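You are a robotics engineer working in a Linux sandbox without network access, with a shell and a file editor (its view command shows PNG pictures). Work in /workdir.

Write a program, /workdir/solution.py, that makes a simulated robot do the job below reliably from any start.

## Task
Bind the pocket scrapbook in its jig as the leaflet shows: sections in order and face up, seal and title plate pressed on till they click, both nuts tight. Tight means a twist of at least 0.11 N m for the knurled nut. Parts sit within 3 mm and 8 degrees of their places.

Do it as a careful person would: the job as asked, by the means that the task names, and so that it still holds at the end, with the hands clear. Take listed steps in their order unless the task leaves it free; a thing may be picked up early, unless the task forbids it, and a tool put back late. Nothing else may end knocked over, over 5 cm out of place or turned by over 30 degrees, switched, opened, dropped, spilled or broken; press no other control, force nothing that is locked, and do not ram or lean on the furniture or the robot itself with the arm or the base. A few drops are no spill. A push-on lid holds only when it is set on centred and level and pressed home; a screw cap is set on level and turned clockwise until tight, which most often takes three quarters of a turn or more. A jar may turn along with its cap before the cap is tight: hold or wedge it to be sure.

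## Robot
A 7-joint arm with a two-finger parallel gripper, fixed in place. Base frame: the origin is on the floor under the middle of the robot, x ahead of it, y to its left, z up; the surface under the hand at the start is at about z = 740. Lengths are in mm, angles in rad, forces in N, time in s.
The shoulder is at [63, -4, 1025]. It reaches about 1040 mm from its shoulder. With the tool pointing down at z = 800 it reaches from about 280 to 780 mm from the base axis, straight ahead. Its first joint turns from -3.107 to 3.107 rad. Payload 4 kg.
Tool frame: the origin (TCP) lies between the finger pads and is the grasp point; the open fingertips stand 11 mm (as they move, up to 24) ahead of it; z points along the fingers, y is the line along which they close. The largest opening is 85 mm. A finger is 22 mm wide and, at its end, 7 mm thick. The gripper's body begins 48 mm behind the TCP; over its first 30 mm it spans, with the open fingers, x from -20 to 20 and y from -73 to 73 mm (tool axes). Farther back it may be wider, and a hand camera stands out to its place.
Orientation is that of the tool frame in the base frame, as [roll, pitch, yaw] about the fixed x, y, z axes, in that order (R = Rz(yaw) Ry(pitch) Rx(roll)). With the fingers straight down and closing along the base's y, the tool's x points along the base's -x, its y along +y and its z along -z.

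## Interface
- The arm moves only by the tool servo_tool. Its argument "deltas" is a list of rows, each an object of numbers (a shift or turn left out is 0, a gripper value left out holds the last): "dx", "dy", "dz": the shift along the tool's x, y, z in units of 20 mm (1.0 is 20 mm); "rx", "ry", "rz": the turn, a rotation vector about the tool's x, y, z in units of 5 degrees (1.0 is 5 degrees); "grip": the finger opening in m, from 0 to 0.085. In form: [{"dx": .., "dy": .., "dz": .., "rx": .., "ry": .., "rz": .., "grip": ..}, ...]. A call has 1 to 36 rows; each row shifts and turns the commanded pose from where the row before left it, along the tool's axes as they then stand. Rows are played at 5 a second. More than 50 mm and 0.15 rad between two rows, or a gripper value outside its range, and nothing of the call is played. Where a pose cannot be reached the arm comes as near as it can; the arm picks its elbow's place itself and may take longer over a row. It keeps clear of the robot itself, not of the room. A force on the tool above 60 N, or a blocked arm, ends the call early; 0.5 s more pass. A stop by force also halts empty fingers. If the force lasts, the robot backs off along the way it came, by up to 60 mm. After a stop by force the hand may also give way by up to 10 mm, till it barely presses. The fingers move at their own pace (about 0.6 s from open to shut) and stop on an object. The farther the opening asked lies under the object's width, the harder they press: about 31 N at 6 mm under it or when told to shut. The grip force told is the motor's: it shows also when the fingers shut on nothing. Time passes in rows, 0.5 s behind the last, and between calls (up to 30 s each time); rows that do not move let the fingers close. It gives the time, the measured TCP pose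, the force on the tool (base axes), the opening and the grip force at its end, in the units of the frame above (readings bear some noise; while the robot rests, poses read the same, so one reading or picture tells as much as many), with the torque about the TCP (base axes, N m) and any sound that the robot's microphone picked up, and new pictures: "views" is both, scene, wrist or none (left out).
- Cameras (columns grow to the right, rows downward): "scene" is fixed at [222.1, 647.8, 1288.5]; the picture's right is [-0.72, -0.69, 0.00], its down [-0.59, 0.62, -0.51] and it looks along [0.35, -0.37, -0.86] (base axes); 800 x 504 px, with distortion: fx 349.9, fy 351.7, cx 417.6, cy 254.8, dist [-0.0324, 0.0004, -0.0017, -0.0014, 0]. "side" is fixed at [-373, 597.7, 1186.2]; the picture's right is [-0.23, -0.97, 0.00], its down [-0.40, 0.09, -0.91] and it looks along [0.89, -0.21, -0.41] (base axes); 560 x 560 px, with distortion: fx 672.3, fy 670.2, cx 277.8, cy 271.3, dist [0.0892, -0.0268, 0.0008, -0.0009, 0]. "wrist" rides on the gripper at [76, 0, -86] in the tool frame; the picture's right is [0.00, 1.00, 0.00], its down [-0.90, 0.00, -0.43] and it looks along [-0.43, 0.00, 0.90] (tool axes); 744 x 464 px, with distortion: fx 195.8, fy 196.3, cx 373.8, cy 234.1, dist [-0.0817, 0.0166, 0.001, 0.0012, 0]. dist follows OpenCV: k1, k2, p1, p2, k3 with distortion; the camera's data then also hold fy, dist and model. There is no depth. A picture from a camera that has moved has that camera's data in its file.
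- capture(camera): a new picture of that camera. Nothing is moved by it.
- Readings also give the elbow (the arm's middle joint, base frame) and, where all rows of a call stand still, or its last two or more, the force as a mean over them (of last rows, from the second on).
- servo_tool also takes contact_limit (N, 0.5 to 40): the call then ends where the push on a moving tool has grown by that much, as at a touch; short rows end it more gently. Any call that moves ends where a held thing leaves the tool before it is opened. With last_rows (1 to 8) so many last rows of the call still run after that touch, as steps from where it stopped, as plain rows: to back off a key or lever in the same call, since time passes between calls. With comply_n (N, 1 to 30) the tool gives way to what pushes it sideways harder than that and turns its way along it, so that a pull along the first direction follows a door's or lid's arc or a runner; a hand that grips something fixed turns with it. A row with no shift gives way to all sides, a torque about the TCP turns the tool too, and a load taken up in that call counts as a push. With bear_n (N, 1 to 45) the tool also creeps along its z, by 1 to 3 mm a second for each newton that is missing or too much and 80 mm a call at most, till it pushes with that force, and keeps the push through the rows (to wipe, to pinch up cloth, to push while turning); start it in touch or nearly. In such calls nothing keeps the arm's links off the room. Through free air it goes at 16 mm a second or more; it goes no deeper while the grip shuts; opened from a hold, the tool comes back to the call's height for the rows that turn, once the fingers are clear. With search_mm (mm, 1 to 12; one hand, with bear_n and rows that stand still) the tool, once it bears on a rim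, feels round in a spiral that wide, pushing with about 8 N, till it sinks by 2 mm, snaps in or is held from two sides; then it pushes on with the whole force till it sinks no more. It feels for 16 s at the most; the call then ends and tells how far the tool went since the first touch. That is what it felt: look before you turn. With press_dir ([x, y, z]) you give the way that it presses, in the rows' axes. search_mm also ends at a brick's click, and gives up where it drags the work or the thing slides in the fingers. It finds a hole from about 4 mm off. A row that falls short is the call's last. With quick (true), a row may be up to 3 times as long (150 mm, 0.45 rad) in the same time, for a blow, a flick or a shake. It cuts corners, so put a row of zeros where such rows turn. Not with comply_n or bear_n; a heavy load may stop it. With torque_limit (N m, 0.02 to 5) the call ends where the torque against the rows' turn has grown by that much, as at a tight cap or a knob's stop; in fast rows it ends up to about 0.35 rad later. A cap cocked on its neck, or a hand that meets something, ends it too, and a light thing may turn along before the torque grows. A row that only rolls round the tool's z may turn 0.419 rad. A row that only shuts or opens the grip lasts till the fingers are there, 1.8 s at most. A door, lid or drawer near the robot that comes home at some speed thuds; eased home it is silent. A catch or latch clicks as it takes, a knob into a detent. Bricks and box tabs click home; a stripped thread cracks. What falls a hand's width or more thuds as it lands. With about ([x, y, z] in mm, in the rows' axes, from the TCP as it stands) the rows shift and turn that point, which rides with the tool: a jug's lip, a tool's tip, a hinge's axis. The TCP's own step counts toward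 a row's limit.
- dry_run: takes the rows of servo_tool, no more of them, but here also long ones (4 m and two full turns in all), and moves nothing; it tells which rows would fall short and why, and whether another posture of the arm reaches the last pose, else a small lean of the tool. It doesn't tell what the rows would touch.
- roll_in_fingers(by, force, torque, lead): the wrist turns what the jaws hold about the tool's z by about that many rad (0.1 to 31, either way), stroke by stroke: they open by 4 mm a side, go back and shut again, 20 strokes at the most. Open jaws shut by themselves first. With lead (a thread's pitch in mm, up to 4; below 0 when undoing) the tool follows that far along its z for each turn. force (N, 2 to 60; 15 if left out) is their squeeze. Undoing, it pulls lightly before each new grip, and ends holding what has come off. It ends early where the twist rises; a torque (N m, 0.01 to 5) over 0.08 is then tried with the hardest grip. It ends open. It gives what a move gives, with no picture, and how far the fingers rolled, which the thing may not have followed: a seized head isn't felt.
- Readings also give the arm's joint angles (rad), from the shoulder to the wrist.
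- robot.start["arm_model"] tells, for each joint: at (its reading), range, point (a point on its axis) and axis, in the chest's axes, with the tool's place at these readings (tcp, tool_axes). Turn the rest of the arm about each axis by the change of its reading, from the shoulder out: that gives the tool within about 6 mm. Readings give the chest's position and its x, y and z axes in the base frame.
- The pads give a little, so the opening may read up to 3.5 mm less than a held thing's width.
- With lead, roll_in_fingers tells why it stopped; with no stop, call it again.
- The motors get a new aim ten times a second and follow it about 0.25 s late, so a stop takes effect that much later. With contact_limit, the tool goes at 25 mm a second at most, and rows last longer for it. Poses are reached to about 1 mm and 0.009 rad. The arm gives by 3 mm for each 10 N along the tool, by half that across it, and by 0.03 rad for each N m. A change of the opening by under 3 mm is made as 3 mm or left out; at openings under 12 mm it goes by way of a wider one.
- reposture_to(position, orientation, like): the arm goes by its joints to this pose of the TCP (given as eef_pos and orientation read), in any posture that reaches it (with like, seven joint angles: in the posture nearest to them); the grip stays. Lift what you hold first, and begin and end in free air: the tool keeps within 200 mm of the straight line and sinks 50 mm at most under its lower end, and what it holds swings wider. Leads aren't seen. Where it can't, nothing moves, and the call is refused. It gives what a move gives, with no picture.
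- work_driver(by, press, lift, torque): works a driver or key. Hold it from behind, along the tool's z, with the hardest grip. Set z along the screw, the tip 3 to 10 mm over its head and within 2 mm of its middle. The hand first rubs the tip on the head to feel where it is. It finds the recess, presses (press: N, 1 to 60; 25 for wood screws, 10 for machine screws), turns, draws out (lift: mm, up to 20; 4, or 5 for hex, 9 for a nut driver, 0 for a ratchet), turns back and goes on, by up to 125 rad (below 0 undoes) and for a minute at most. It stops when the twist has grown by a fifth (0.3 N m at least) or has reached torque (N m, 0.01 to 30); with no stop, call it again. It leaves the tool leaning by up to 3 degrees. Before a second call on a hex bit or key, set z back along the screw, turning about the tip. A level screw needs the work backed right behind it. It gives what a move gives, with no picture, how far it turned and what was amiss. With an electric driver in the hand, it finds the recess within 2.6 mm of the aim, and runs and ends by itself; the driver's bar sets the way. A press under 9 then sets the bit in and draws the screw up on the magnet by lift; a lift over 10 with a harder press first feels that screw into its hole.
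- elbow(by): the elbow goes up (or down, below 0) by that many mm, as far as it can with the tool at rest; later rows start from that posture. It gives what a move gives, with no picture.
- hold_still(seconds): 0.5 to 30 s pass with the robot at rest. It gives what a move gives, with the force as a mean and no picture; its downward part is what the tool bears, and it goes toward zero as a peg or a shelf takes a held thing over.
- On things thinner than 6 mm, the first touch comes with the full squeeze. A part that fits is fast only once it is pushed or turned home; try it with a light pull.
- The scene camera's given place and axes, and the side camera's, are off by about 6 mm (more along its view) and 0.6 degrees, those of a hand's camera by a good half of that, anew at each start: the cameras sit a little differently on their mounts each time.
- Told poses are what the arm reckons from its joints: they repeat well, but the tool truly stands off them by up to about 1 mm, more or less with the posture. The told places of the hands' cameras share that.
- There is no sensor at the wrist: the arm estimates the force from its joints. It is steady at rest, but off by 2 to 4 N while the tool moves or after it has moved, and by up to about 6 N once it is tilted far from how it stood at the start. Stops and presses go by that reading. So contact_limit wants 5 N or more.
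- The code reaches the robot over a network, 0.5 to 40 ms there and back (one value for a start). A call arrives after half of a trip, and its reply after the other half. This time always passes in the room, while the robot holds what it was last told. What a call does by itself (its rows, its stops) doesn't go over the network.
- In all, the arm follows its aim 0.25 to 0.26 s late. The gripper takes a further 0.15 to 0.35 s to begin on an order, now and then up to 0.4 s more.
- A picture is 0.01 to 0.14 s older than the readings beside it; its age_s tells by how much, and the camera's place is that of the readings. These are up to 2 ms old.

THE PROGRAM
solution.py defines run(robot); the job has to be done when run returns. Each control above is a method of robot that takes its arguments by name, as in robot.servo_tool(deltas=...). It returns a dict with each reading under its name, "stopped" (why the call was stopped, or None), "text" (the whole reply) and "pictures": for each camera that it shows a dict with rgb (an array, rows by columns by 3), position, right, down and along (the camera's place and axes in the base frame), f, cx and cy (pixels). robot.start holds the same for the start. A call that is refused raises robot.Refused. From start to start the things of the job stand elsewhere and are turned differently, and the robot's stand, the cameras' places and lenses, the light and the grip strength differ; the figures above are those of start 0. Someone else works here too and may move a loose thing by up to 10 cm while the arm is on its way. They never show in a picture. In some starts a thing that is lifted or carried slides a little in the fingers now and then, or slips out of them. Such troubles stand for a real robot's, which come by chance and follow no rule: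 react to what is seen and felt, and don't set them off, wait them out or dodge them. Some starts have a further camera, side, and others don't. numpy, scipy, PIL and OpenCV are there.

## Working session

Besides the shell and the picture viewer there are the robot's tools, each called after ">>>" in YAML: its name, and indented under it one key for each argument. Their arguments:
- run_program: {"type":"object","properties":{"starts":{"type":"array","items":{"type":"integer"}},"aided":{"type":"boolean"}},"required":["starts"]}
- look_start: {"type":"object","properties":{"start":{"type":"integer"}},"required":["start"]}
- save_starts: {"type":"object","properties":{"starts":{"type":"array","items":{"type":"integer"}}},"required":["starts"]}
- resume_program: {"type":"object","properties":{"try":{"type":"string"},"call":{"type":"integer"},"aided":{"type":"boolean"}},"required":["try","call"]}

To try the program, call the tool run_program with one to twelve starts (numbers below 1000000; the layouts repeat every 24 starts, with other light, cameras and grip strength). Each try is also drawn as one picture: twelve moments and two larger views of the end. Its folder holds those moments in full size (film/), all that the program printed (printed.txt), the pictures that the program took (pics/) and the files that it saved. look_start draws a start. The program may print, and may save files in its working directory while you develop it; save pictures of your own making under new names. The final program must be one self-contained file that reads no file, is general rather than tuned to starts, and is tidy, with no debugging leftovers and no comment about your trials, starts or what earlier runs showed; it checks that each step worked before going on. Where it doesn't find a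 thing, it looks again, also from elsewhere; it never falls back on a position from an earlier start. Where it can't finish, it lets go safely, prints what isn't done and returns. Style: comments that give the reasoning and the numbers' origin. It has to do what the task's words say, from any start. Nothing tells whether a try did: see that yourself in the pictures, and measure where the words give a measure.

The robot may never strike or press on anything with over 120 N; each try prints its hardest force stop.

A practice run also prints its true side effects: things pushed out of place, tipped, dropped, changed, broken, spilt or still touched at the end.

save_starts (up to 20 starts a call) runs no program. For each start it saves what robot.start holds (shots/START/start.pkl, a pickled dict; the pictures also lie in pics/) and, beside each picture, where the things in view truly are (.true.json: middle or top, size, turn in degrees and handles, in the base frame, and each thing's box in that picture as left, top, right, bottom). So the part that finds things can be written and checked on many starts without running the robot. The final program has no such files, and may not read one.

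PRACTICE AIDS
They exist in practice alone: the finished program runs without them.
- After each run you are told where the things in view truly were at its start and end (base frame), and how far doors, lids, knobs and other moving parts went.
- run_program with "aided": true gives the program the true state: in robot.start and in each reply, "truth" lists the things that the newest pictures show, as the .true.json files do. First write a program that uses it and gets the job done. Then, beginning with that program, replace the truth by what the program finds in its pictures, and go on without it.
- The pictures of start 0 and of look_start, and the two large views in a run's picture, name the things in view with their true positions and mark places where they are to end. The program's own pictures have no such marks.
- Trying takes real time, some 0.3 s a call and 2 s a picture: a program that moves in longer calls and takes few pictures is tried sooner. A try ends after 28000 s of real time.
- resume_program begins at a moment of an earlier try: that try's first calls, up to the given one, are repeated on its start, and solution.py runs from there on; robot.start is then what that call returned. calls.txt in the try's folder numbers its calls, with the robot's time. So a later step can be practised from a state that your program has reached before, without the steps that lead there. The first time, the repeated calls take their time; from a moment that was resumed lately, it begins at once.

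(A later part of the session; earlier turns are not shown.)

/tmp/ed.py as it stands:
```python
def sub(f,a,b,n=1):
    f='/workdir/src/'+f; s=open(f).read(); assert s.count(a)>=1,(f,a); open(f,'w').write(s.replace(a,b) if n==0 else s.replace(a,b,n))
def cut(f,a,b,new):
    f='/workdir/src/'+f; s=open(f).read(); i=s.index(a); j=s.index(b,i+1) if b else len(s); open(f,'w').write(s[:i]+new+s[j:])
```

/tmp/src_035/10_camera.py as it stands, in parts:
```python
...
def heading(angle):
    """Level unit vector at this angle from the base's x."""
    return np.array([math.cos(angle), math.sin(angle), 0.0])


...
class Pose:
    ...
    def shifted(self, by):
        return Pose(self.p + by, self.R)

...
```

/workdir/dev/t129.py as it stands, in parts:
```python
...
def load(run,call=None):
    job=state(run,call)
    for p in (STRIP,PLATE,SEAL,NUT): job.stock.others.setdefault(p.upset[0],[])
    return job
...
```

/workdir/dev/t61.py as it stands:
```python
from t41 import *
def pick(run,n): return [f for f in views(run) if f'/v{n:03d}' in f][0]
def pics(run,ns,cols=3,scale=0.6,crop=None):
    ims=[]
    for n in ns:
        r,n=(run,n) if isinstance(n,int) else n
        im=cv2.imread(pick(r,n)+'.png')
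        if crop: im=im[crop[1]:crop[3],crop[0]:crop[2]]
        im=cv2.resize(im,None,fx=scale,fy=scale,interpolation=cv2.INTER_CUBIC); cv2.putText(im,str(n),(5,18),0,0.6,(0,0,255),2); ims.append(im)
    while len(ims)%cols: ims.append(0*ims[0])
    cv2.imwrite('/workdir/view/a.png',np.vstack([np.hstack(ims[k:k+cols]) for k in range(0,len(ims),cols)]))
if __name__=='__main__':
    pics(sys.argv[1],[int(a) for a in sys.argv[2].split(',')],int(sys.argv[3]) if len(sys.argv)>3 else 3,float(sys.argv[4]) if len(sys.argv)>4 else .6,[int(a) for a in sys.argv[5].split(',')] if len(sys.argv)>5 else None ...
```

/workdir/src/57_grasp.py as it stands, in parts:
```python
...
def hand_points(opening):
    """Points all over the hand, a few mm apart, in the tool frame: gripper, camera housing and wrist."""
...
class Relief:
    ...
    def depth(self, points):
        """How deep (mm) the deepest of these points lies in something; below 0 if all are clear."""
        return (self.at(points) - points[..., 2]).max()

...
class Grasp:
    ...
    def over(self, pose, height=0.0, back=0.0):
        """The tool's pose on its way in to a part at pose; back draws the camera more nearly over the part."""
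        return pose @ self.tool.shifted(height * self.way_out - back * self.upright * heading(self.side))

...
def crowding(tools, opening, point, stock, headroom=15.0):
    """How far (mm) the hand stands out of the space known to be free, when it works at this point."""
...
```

```bash
cd /workdir; d=runs/052_start218; awk '/c876 v13/{f=1} f{print; n++} n>44{exit}' $d/log.txt | cut -c1-190; cd dev; python t61.py 052_start218 20,21,24,25,26,27,28,29,30 3 0.6
```

```text
[1578 c876 v13] RESULT None
[1578 c876 v13] == screw_on_nut cpu 10
[1582 c880 v15]   bookfit 2 [ 1.07 -0.04] 0.7 sup 0.66 shown 0.88
[1584 c882 v16]   note nut [('(106.6,-11.6,750.5 y0.0 t0.0)', 0.6), ('(-97.4,52.3,761.5 y0.0 t0.0)', 0.54)]
[1587 c884 v17]   note nut []
[1591 c887 v18]   note nut []
[1596 c889 v19]   note nut [('(119.6,58.2,750.5 y0.0 t0.0)', 0.61), ('(103.3,-8.7,750.5 y0.0 t0.0)', 0.6)]
[1602 c892 v20]   note nut [('(120.1,59.3,750.5 y0.0 t0.0)', 0.61)]
[1603 c894 v21]   locate q 0.57 (120.9,60.0,753.5 y0.0 t0.0) from (120.1,59.3,750.5 y0.0 t0.0)
[1604 c895 v21]  grasp nut (120.9,60.0,753.5 y0.0 t0.0) side 45 lean [-0.  3.] roll -3 cover 9.4 open 30 at [0. 0.] doubt 7.9
[1607 c897 v21]   feel reach_down True above goal 10.9 side [ 0.06 -0.33] F [-0.3, -1.3, 0.5]
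[1608 c898 v21]   reach_down True (120.9,60.0,754.9 y0.0 t0.0) over goal -0.3
[1610 c899 v21] STOP stopped in row 1: the held thing left the tool; the commanded pose is now the measured one (120.8,59.8,772.4 y44.8 t3.0) [0.6, 0.0, 0.6] 6.1
[1610 c899 v21] SETBACK stopped in row 1: the held thing left the tool; the commanded pose is now the measured one
[1610 c899 v21]  recover NoneType (120.8,59.8,772.4 y44.8 t3.0) 6.1
[1619 c904 v23]   bookfit 2 [ 0.   -0.44] -0.2 sup 0.62 shown 0.94
[1622 c906 v24]   note nut [('(68.4,11.4,754.9 y0.0 t0.0)', 0.63), ('(113.0,61.5,754.9 y0.0 t0.0)', 0.6)]
[1622 c906 v24]   elbow -0.36
[1628 c909 v25]   note nut [('(68.8,6.6,755.0 y0.0 t0.0)', 0.63)]
[1629 c911 v26]   locate q 0.53 (68.6,6.6,750.5 y0.0 t0.0) from (68.8,6.6,755.0 y0.0 t0.0)
[1631 c912 v26]  grasp nut (68.6,6.6,750.5 y0.0 t0.0) side 0 lean [0. 0.] roll -48 cover 9.0 open 30 at [0. 0.] doubt 7.4
[1634 c914 v26]   feel reach_down True above goal 15.1 side [0.   0.08] F [-0.2, 0.1, 0.0]
[1634 c914 v26]   reach_down False (68.6,6.6,750.5 y0.0 t0.0) over goal 4.1
[1638 c918 v27]   note nut [('(68.6,6.5,750.5 y0.0 t0.0)', 0.63)]
[1640 c920 v28]   locate q 0.49 (68.8,6.4,753.5 y0.0 t0.0) from (68.6,6.5,750.5 y0.0 t0.0)
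[1642 c921 v28] STOP stopped in row 3: the held thing left the tool; the commanded pose is now the measured one (70.9,8.2,835.8 y-0.1 t0.4) [0.7, -0.1, 1.0] 20.1
[1642 c921 v28] SETBACK stopped in row 3: the held thing left the tool; the commanded pose is now the measured one
[1642 c921 v28]  recover NoneType (70.9,8.2,835.8 y-0.1 t0.4) 20.1
[1648 c926 v30]   bookfit WEAK 2 [-1.81 -0.07] -0.2 sup 0.3 shown 0.87
[1648 c926 v30]  REFIND BOOK
[1652 c931 v32]   search (-0.3,2.3,756.1 y0.0 t0.0) 0.43 1.0
[1661 c936 v34]   search (-0.5,2.3,756.5 y-0.0 t0.0) 0.48 1.0
[1670 c941 v36]   search (-173.2,-109.8,757.8 y82.1 t0.0) 0.45 1.0
[1670 c941 v36] SETBACK the book is not in sight
[1670 c941 v36]  recover NoneType (51.3,-85.0,964.1 y90.4 t0.2) 70.7
[1680 c946 v38]   bookfit WEAK 2 [-2.04 -0.04] -0.2 sup 0.3 shown 0.87
[1680 c946 v38]  REFIND BOOK
[1684 c951 v40]   search (-0.2,2.3,756.3 y-0.0 t0.0) 0.46 1.0
[1693 c956 v42]   search (-0.1,2.1,756.3 y-0.0 t0.0) 0.46 1.0
[1702 c961 v44]   search (-168.9,-110.3,758.0 y82.1 t0.0) 0.44 1.0
[1702 c961 v44] SETBACK the book is not in sight
[1702 c961 v44]  recover NoneType (52.0,-84.8,964.6 y90.2 t0.0) 70.7
[1712 c966 v46]   bookfit WEAK 2 [-2.11 -0.04] -0.3 sup 0.32 shown 0.87
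[1712 c966 v46]  REFIND BOOK
[1716 c971 v48]   search (-0.2,2.1,756.4 y-0.0 t0.0) 0.46 1.0
```

View /workdir/view/a.png

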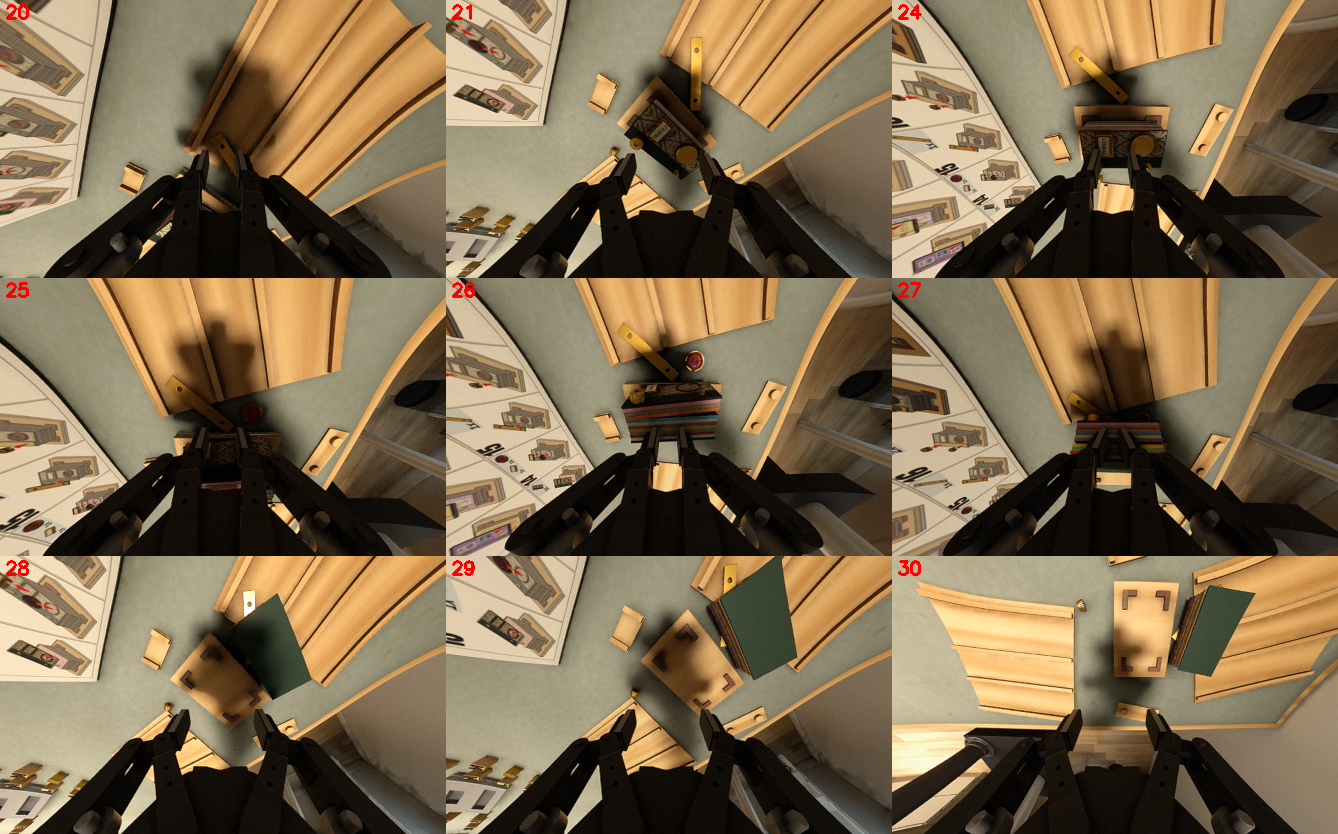

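```bash
cd /workdir/dev; python t61.py 052_start218 23,24,25,26 2 2 200,120,540,400; for n in 023 024 025 026; do python -c "
import json,glob;d=json.load(open(glob.glob('/workdir/runs/052_start218/v${n}_*.json')[0]));print(d['eef'],d['ori'],d['opening'])"; done; sed -n 904,920p ../runs/052_start218/calls.txt
```

```text
[545.9, 527.1, 849.4] [3.1411853071795868, -0.04999999999999982, 2.096] 30.9
[429.3, 481.2, 849.9] [-3.1379999999999995, -0.0029999999999998916, 0.0040000000000000036] 30.9
[493.4, 476.9, 801.1] [3.14, -0.0020000000000000018, 0.0] 30.9
[428.5, 476.1, 845.7] [-3.1409999999999996, 0.002000000000000224, 0.0] 20.7
904 1316.7 s servo_tool
905 1317.8 s servo_tool
906 1319.7 s servo_tool
907 1320.4 s servo_tool
908 1327.9 s reposture_to
909 1332.2 s servo_tool
910 1332.2 s capture
911 1334.0 s elbow
912 1337.7 s servo_tool
913 1337.7 s capture
914 1339.1 s servo_tool
915 1339.1 s capture
916 1340.3 s servo_tool
917 1341.4 s servo_tool
918 1343.8 s servo_tool
919 1344.8 s servo_tool
920 1345.8 s servo_tool
```

View /workdir/view/a.png

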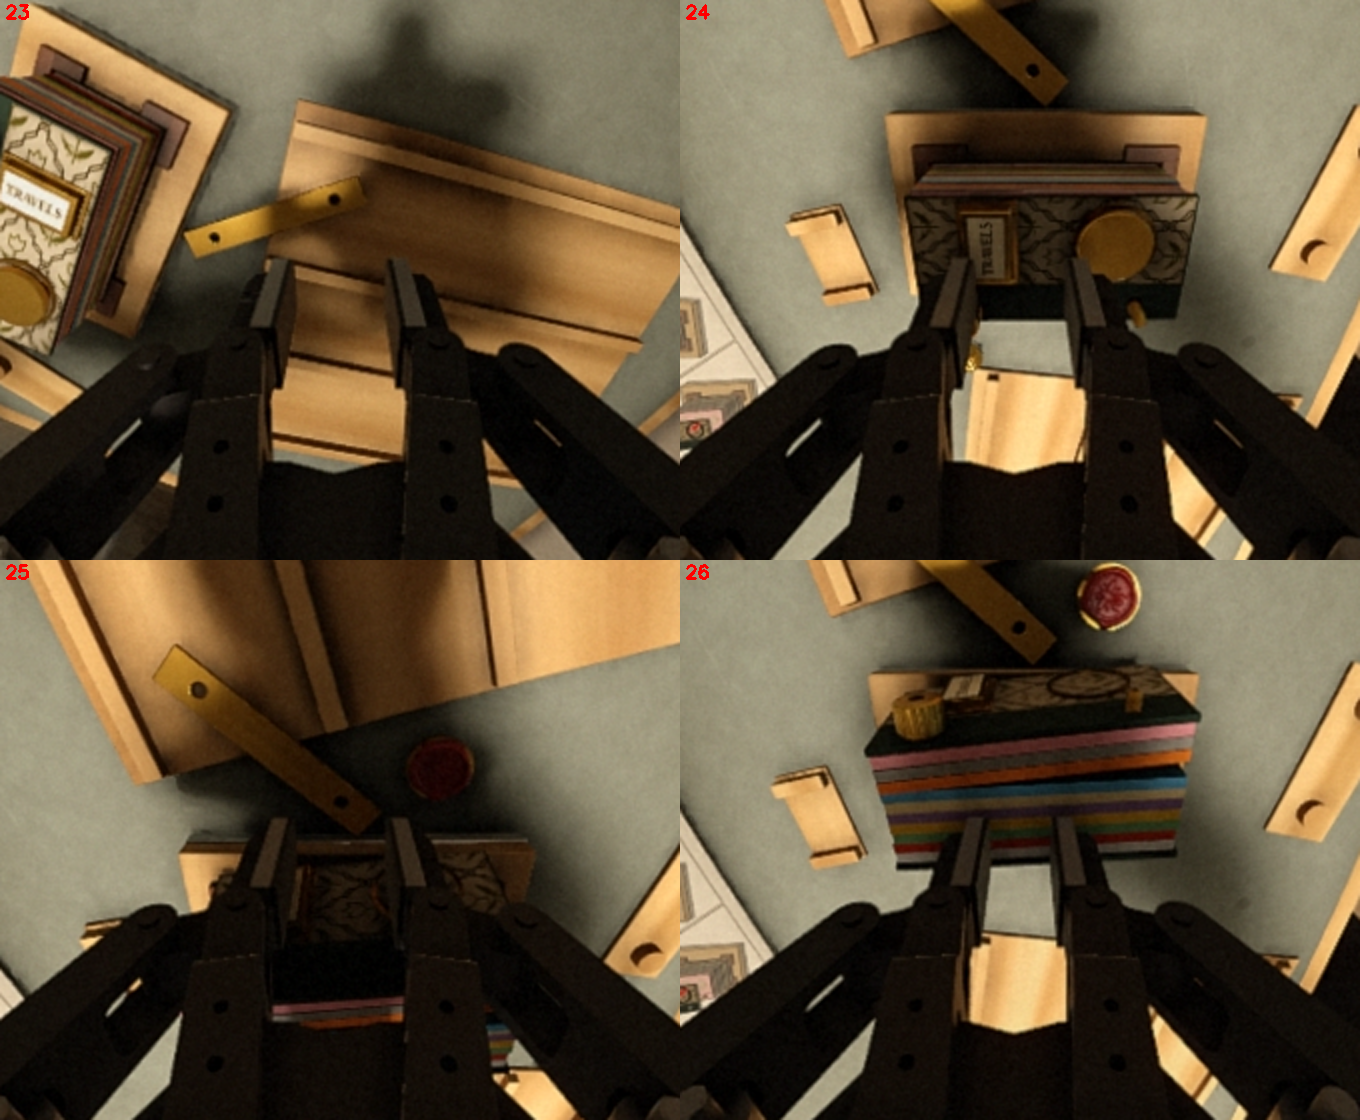

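```bash
cd /workdir; cat src/57_grasp.py src/40_book.py
```

```text
# ---------------------------------------------------------------- choosing a grasp

FINGER_HALF = 11.0
PITCHES = either_way(3, 6, *range(10, 51, 5))
LEAST_COVER = 1.2  # mm of a part's edge that the pads need


@functools.cache
def hand_points(opening):
    """Points all over the hand, a few mm apart, in the tool frame: gripper, camera housing and wrist."""
    wrist = np.array([48 * heading(k * math.pi / 4) + z * UP for k in range(8) for z in (-110, -310)])
    hulls = hand_hulls(opening) + [box_corners((50, 100), (-25, 25), (-75, -130)), wrist]
    points = np.vstack([(hull[:, None] * share + hull * (1 - share)).reshape(-1, 3)
                        for hull in hulls for share in np.linspace(0, 0.5, 5)])
    return np.vstack([*hulls, points[np.unique(np.round(points / 4), axis=0, return_index=True)[1]]])


@functools.cache
def tip_points(opening):
    across = np.array([0, 4, 7.5]) + opening / 2
    return box_corners(np.linspace(-FINGER_HALF, FINGER_HALF, 7), np.r_[across, -across], (fingertip(opening),))


class Relief:
    """A map of the heights round a point: all that is known to lie there but the part at that point, widened by a cell."""

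    CELL, CELLS = 1.5, 170

    def __init__(self, stock, centre):
        steps = np.arange(-self.CELLS, self.CELLS + 1) * self.CELL
        points = box_corners(steps + centre[0], steps + centre[1], (JIG_TOP,))
        tops = [stock.book.height_at(points)]
        tops += [box_height(pose, half, points) for pose, half in stock.blocks(centre)
                 if level_gap(pose.p, centre) < 260 + max(half)]
        self.heights = cv2.dilate(np.maximum(np.max(tops, 0), TABLE).reshape(len(steps), -1), np.ones((3, 3)))
        self.corner = points[0, :2]

    def at(self, points):
        cells = np.clip(np.round((points[..., :2] - self.corner) / self.CELL).astype(int), 0, 2 * self.CELLS)
        return self.heights[cells[..., 0], cells[..., 1]]

    def depth(self, points):
        """How deep (mm) the deepest of these points lies in something; below 0 if all are clear."""
        return (self.at(points) - points[..., 2]).max()

    def settled(self, part, pose, inset):
        """The pose that a part sinks to: on the plane, lowest at its middle, that clears all under it but its rim."""
        under = pose(part.underside(inset))
        rows = np.c_[np.ones(len(under)), under[:, :2] - pose.p[:2]]
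        z, *slope = linprog((1, 0, 0), -rows, -self.at(under), bounds=(None, None)).x
        lean = unit(np.array([slope[1], -slope[0], 0])) * math.atan(math.hypot(*slope))
        sunk = Pose(at_height(pose.p, z + part.thick), turn(lean) @ turn(UP * pose.yaw))
        return sunk if sunk.p[2] < pose.p[2] + 2 else pose

    def slide(self, part, pose, way, inset):
        """The poses that a part takes every 5 mm as it is drawn this way, up to where it would bump into something."""
        pose = self.settled(part, pose, inset)
        for _ in range(30):
            under, after = pose(part.underside(inset)), self.settled(part, pose.shifted(5 * way), inset)
            bumps = (self.at(under + 7 * way) > np.maximum(self.at(under), under[:, 2]) + 2).any()
            if bumps or after.p[2] > pose.p[2] + 0.3:
                return
            yield (pose := after)


class Grasp:
    """A way to hold a part. tool is the tool's pose in the part's frame.

    A pitch (about the line on which the jaws close) or a roll leans the hand back toward the robot, for parts
    that an upright hand can't reach, or away from what a part leans on.
    """

    def __init__(self, part, side, pitch, roll, shift, slack):
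        pitched = downward(side) @ turn((0, math.radians(pitch), 0))
        R = pitched @ turn((math.radians(roll), 0, 0))
        higher, corner = part.width / 2 * abs(R[2, 1]), FINGER_HALF * abs(pitched[2, 0])
        depth = max(part.thick - part.tips, higher + 4 - part.stands)
        # Leaning fingers meet the part with their lowest corner, so they go on till that is at its middle.
        tip = np.array([*part.grip_at, -depth]) + shift * heading(side) + FINGER_HALF * at_height(pitched[:, 2], 0)
        self.part, self.side = part, side
        self.width = part.width * math.cos(math.radians(roll))
        self.opening = min(round(self.width + 2 * slack), 85)
        self.tool = Pose(tip - R[:, 2] * fingertip(self.width), R)
        self.way_out = UP - 0.5 * at_height(pitched[:, 2], 0) + math.tan(math.radians(roll)) * pitched[:, 1]
        self.cover = part.stands + depth - higher + 0.75 * corner  # how much of the edge the higher pad has
        self.stroke = part.stands + depth + higher + corner  # from where the lower one clears the part
        self.room = 0.0  # under the fingertips, once they are shut
        self.upright = abs(pitch) <= part.most_pitch and abs(roll) <= part.most_roll and abs(shift) <= part.most_shift

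    def over(self, pose, height=0.0, back=0.0):
        """The tool's pose on its way in to a part at pose; back draws the camera more nearly over the part."""
        return pose @ self.tool.shifted(height * self.way_out - back * self.upright * heading(self.side))

    def way_in(self, pose):
        far = ((80, 64), (50, 26)) if self.part.small else ((75, 35), (50, 17))
        return [self.over(pose, *place) for place in far] + [self.over(pose, height) for height in (30, 18, 10, 4, 0)]

    def keep_clear(self, pose, relief):
        """Takes the part higher up where the fingertips would meet something."""
        tips = self.over(pose)(np.vstack([tip_points(self.opening), tip_points(round(self.width))]))
        room = -relief.depth(tips)
        if self.part.small:  # whatever it lies on is likely to be wider
            room = min(room, pose.local(tips)[:, 2].min() + self.part.thick)
        lift = max(0.5 - room, 0.0)
        self.tool, self.cover, self.room = self.tool.shifted(lift * UP), self.cover - lift, room + lift

    def spin_for(self, seat):
        """The seat, turned as the part allows, that suits the wrist best; None if the hand can't get there."""
        seats = [seat.spun(spin) for spin in self.part.spins]
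        seats = [s for s in seats if self.upright and in_reach(self.over(s)) and in_reach(self.over(s, 50))]
        return min(seats, key=lambda s: abs(stance(self.over(s))[0]), default=None)


def crowding(tools, opening, point, stock, headroom=15.0):
    """How far (mm) the hand stands out of the space known to be free, when it works at this point."""
    points, at = hand_points(opening), stock.layout.local(point)
    hand = np.vstack([stock.layout.local(tool(points)) for tool in tools])
    height = hand[:, 2] + JIG_TOP - TABLE
    beside = np.abs(hand[:, 0]).max() - max(FREE_SIDE, abs(at[0]) + 25)
    behind = (hand[:, 1] - 0.5 * height).max() - max(FREE_BACK, at[1] + 15)
    low = RAILS + headroom - TABLE - height[np.tile(points[:, 2] < -40, len(tools))].min()  # the body over the racks
    return max(beside, 0) + max(behind, 0) + 10 * max(low, 0)


def choose_grasp(part, pose, stock, relief, failed=(), most=150.0):
    """The easiest grasp on a part at pose, best one that can take it straight to the book; None if there is none.

    Costs are in degrees of pitch, up to most. failed holds tool poses and openings that came to nothing.
    """
    rolls = [roll for roll in part.rolls if abs(roll) <= part.most_level_roll + math.degrees(pose.tilt)]
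    choices = [(abs(pitch) + 3 * abs(roll) + shift ** 2 / 100 + 3 * (part.slack - slack), side, pitch, roll, shift, slack)
               for side, pitch, roll, shift, slack
               in itertools.product(part.sides, PITCHES, rolls, part.shifts, (part.slack, 2.5))]
    chosen, least = None, most
    for cost, *choice in sorted(choices):
        if cost >= least:
            break
        grasp = Grasp(part, *choice)
        if not in_reach(grasp.over(pose)):
            continue
        grasp.keep_clear(pose, relief)
        tool = grasp.over(pose)
        if grasp.cover < LEAST_COVER + 0.5 or not in_reach(grasp.over(pose, 25)):
            continue
        cost += abs(stance(tool)[0]) + 15 * max(3.8 - grasp.cover, 0)
        cost += 25 * (grasp.spin_for(stock.book.seat(part)) is None)  # it would have to be set down and taken again
        for other, opening in failed:  # with the hand turned half round, the fingers come to the same places
            apart = level_gap(tool.p, other.p) / 20 + np.linalg.norm(np.cross(tool.R[:, 1:].T, other.R[:, 1:].T))
            cost += ramp(apart + abs(opening - grasp.opening) / 8, 1, 0) * (20 + 5 * tool.R[:, 0] @ other.R[:, 0])
        if cost >= least:
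            continue
        way = grasp.way_in(pose)
        cost += crowding([way[0], way[-1]], grasp.opening, pose.p, stock)
        if cost < least and relief.depth(np.vstack([step(hand_points(grasp.opening)) for step in way])) < 0.5:
            chosen, least = grasp, cost
    return chosen


# ---------------------------------------------------------------- the book in its jig

class Book:
    """pose is the middle of the back cover's underside; it has 0.6 mm of play in the jig."""

    def __init__(self, pose):
        self.pose = pose
        self.layers = []  # what lies on the posts, from the back cover up
        self.emblems = []
        self.nuts = []  # the posts that have one

    @property
    def top(self):
        return sum(part.thick for part in self.layers)

    def stand_at(self, pose):
        self.pose = Pose.level(at_height(pose.p, JIG_TOP), pose.yaw)

    def seat(self, part):
        """Where the part goes next."""
        place = POSTS[len(self.nuts), :2] if part is NUT else part.place
        return self.pose @ Pose((*place, self.top + part.thick))

    def height_at(self, points, margin=0.0):
        """The top of the jig or the book, widened by margin, under each point; 0 beside them."""
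        x, y, _ = np.moveaxis(self.pose.local(points), -1, 0)
        wide, long = np.abs(x) - margin, np.abs(y) - margin
        tops = [JIG_TOP * ((wide < 50) & (long < 75)),
                (JIG_TOP + BRACKET_HEIGHT) * ((wide < 37) & (long < 63) & (np.abs(y) + margin > 36))]
        if self.layers:
            boards = sum(part.thick for part in self.layers if part is not STRIP)
            tops.append((JIG_TOP + boards) * ((wide < 28) & (long < 54)))
            tops += [(JIG_TOP + boards + part.thick) * (np.abs(x - part.place[0]) < part.half[0] + margin)
                     * (np.abs(y - part.place[1]) < part.half[1] + margin)
                     for part in self.emblems + [STRIP] * (STRIP in self.layers)]
            tops += [(JIG_TOP + POST_HEIGHT) * (np.hypot(x - px, y - py) < margin + (8 if k < len(self.nuts) else 2.5))
                     for k, (px, py, _) in enumerate(POSTS)]
        return np.max(tops, 0)

    def shape(self, eye):
        """The posts count most; what lies on them, and the jig, may be half a millimetre off."""
        jig = jig_shape(eye)
        if not self.layers:
            return jig
        middles = jig.points.mean(1)
        sight = (eye - middles) / (eye[2] - middles[:, 2:])
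        passing = middles + sight * (np.linspace(6, max(self.top, 6), 8)[:, None, None] - middles[:, 2:])
        hidden = ((np.abs(passing[..., 0]) < 29) & (np.abs(passing[..., 1]) < 55)).any(0)
        outlines = [jig.only(~hidden).moved(0, 0.15), posts_shape(eye, self.top + 1, POST_HEIGHT - 5)]
        for layer in range(len(self.layers) - 1 - (self.layers[-1] is STRIP), len(self.layers)):
            part = self.layers[layer]
            origin = np.array([*part.place, sum(p.thick for p in self.layers[:layer + 1])])
            rim = part.board(eye - origin) if part is BACK else rectangle(part.half).upper_rim(eye - origin)
            outlines.append(rim.moved(origin, 0.4))
        return joined(outlines)

    def fit(self, views, guess):
        return Fit(views, self.shape, guess, (3, 3, 0.7, 0.001, 0.001, 0.05))

    def bears_out(self, fit):
        """Whether a fit shows the book about where it was. Stray edges give a support of 0.35 at the most."""
        return fit.support > 0.5 and alike(fit.pose, self.pose, 3.5, 0.04)

    def search(self, views):
        """The best fit within 200 mm of where it stood."""
        outlines = [(JIG_PLATE + JIG_BRACKETS if self.top < 15 else JIG_PLATE, 1.0)]
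        outlines += [(rectangle(BACK.half), self.top)] * bool(self.layers)
        guesses, yaws = [self.pose], self.pose.yaw + half_turn(3) - math.pi / 2
        for view, (outline, height) in itertools.product(views, outlines):
            plan = Plan(view, at_height(self.pose.p, JIG_TOP + height), 270, 1.3)
            guesses += [pose.at_height(JIG_TOP) for pose in plan.matches(outline, yaws, 0.2, 25, 4)]
        fits = [Fit(views, self.shape, guess, (5, 5, 0.7, 0.001, 0.001, 0.1), (8, 5, 3, 2, 1.5)) for guess in guesses]
        return max(fits, key=lambda fit: fit.support * min(fit.shown, 0.7))

    def on_posts(self, part, pose):
        """Whether the posts go through the holes of a board at this pose."""
        seat, own = self.seat(part), POSTS - (*part.place, 0)
        return all(level_gap(hole, post) < 3 for hole, post in zip(part.nearest(pose, seat)(own), seat(own)))

    def explains(self, part, pose, eye):
        """Whether what looks like a loose part at this pose, seen from eye, is rather the jig or the book."""
        under = pose(part.underside())
        if (self.height_at(under, -4) - under[:, 2]).max() > 6:
            return True
        if pose.p[2] < min(self.height_at(pose.p, -3), JIG_TOP + self.top) - 2:
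            return True
        top = JIG_TOP + self.top
        if part in (NUT, *NUT.upset):
            sight = [self.pose.local(pose.along_sight(eye, z).p) for z in np.linspace(top, JIG_TOP + POST_HEIGHT, 4)]
            return any(level_gap(point, post) < 9 for point in sight for post in POSTS)
        return part in BOARDS and level_gap(pose.along_sight(eye, top).p, self.pose.p) < 8 and pose.p[2] < top + 2.5
```

```bash
cd /workdir; python - <<'E'
import sys; sys.path.insert(0,'/tmp')
from ed import *
cut('57_grasp.py','    def over(self, pose, height=0.0, back=0.0):','    def keep_clear','''    def over(self, pose, height=0.0, back=0.0):
        """The tool's pose on its way in to a part at pose."""
        return pose @ self.tool.shifted(height * self.way_out - back * heading(self.side))

    def way_in(self, pose):
        """Poses down a slope and then straight down, so near together that no corner of the book fits between them."""
        slope = [self.over(pose, 30 + share * (50 if self.part.small else 45), share * self.back)
                 for share in np.linspace(1, 0, 7)]
        return slope + [self.over(pose, height) for height in (18, 10, 4, 0)]

''')
sub('57_grasp.py','''abs(shift) <= part.most_shift
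''','''abs(shift) <= part.most_shift
        self.back = self.upright * (64 if part.small else 35)  # mm; this starts the camera more nearly over the part
''')
cut('57_grasp.py','''        if cost >= least:
            continue
        way = grasp.way_in(pose)''','''    return chosen
''','''        for back, extra in ((grasp.back, 0), (0, 20)):
            if cost + extra < least:
                grasp.back = back
                way = grasp.way_in(pose)
                extra += crowding([way[0], way[-1]], grasp.opening, pose.p, stock)
                if cost + extra < least and all(relief.depth(step(hand_points(grasp.opening))) < 0.5 for step in way[::-1]):
                    chosen, least = grasp, cost + extra
                    break
''')
E
grep -n "\.over(.*, .*, " src/*.py; sed -n '/^def choose_grasp/,$p' src/57_grasp.py | tail -22; bash dev/build.sh dev/log.py
```

```text
src/57_grasp.py:99:        slope = [self.over(pose, 30 + share * (50 if self.part.small else 45), share * self.back)
src/57_grasp.py:101:        return slope + [self.over(pose, height) for height in (18, 10, 4, 0)]
src/60_job.py:230:                if not alike(final.over(fit.pose, 30), arm.aim, 25, 0.3):
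src/60_job.py:232:                arm.move(final.over(fit.pose, 30), grip=final.opening)
src/60_job.py:239:        arm.settle(grasp.over(track.pose, grasp.stroke + 8), within=0.8)
src/60_job.py:245:        touched = arm.feel(grasp.over(track.pose, -beyond), step=3 if beyond else 5)
src/60_job.py:255:            arm.move(grasp.over(track.pose, touched * max(height + 0.5, min(grasp.room - 4, 0))))
src/60_job.py:267:        arm.move(grasp.over(track.pose, 40), step=15)
src/60_job.py:686:                start, end = (grasp.over(Pose.level(p, seat.yaw + way * error / strokes / 2), 3)
            break
        grasp = Grasp(part, *choice)
        if not in_reach(grasp.over(pose)):
            continue
        grasp.keep_clear(pose, relief)
        tool = grasp.over(pose)
        if grasp.cover < LEAST_COVER + 0.5 or not in_reach(grasp.over(pose, 25)):
            continue
        cost += abs(stance(tool)[0]) + 15 * max(3.8 - grasp.cover, 0)
        cost += 25 * (grasp.spin_for(stock.book.seat(part)) is None)  # it would have to be set down and taken again
        for other, opening in failed:  # with the hand turned half round, the fingers come to the same places
            apart = level_gap(tool.p, other.p) / 20 + np.linalg.norm(np.cross(tool.R[:, 1:].T, other.R[:, 1:].T))
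            cost += ramp(apart + abs(opening - grasp.opening) / 8, 1, 0) * (20 + 5 * tool.R[:, 0] @ other.R[:, 0])
        for back, extra in ((grasp.back, 0), (0, 20)):
            if cost + extra < least:
                grasp.back = back
                way = grasp.way_in(pose)
                extra += crowding([way[0], way[-1]], grasp.opening, pose.p, stock)
                if cost + extra < least and all(relief.depth(step(hand_points(grasp.opening))) < 0.5 for step in way[::-1]):
                    chosen, least = grasp, cost + extra
                    break
    return chosen
2661 solution.py
```

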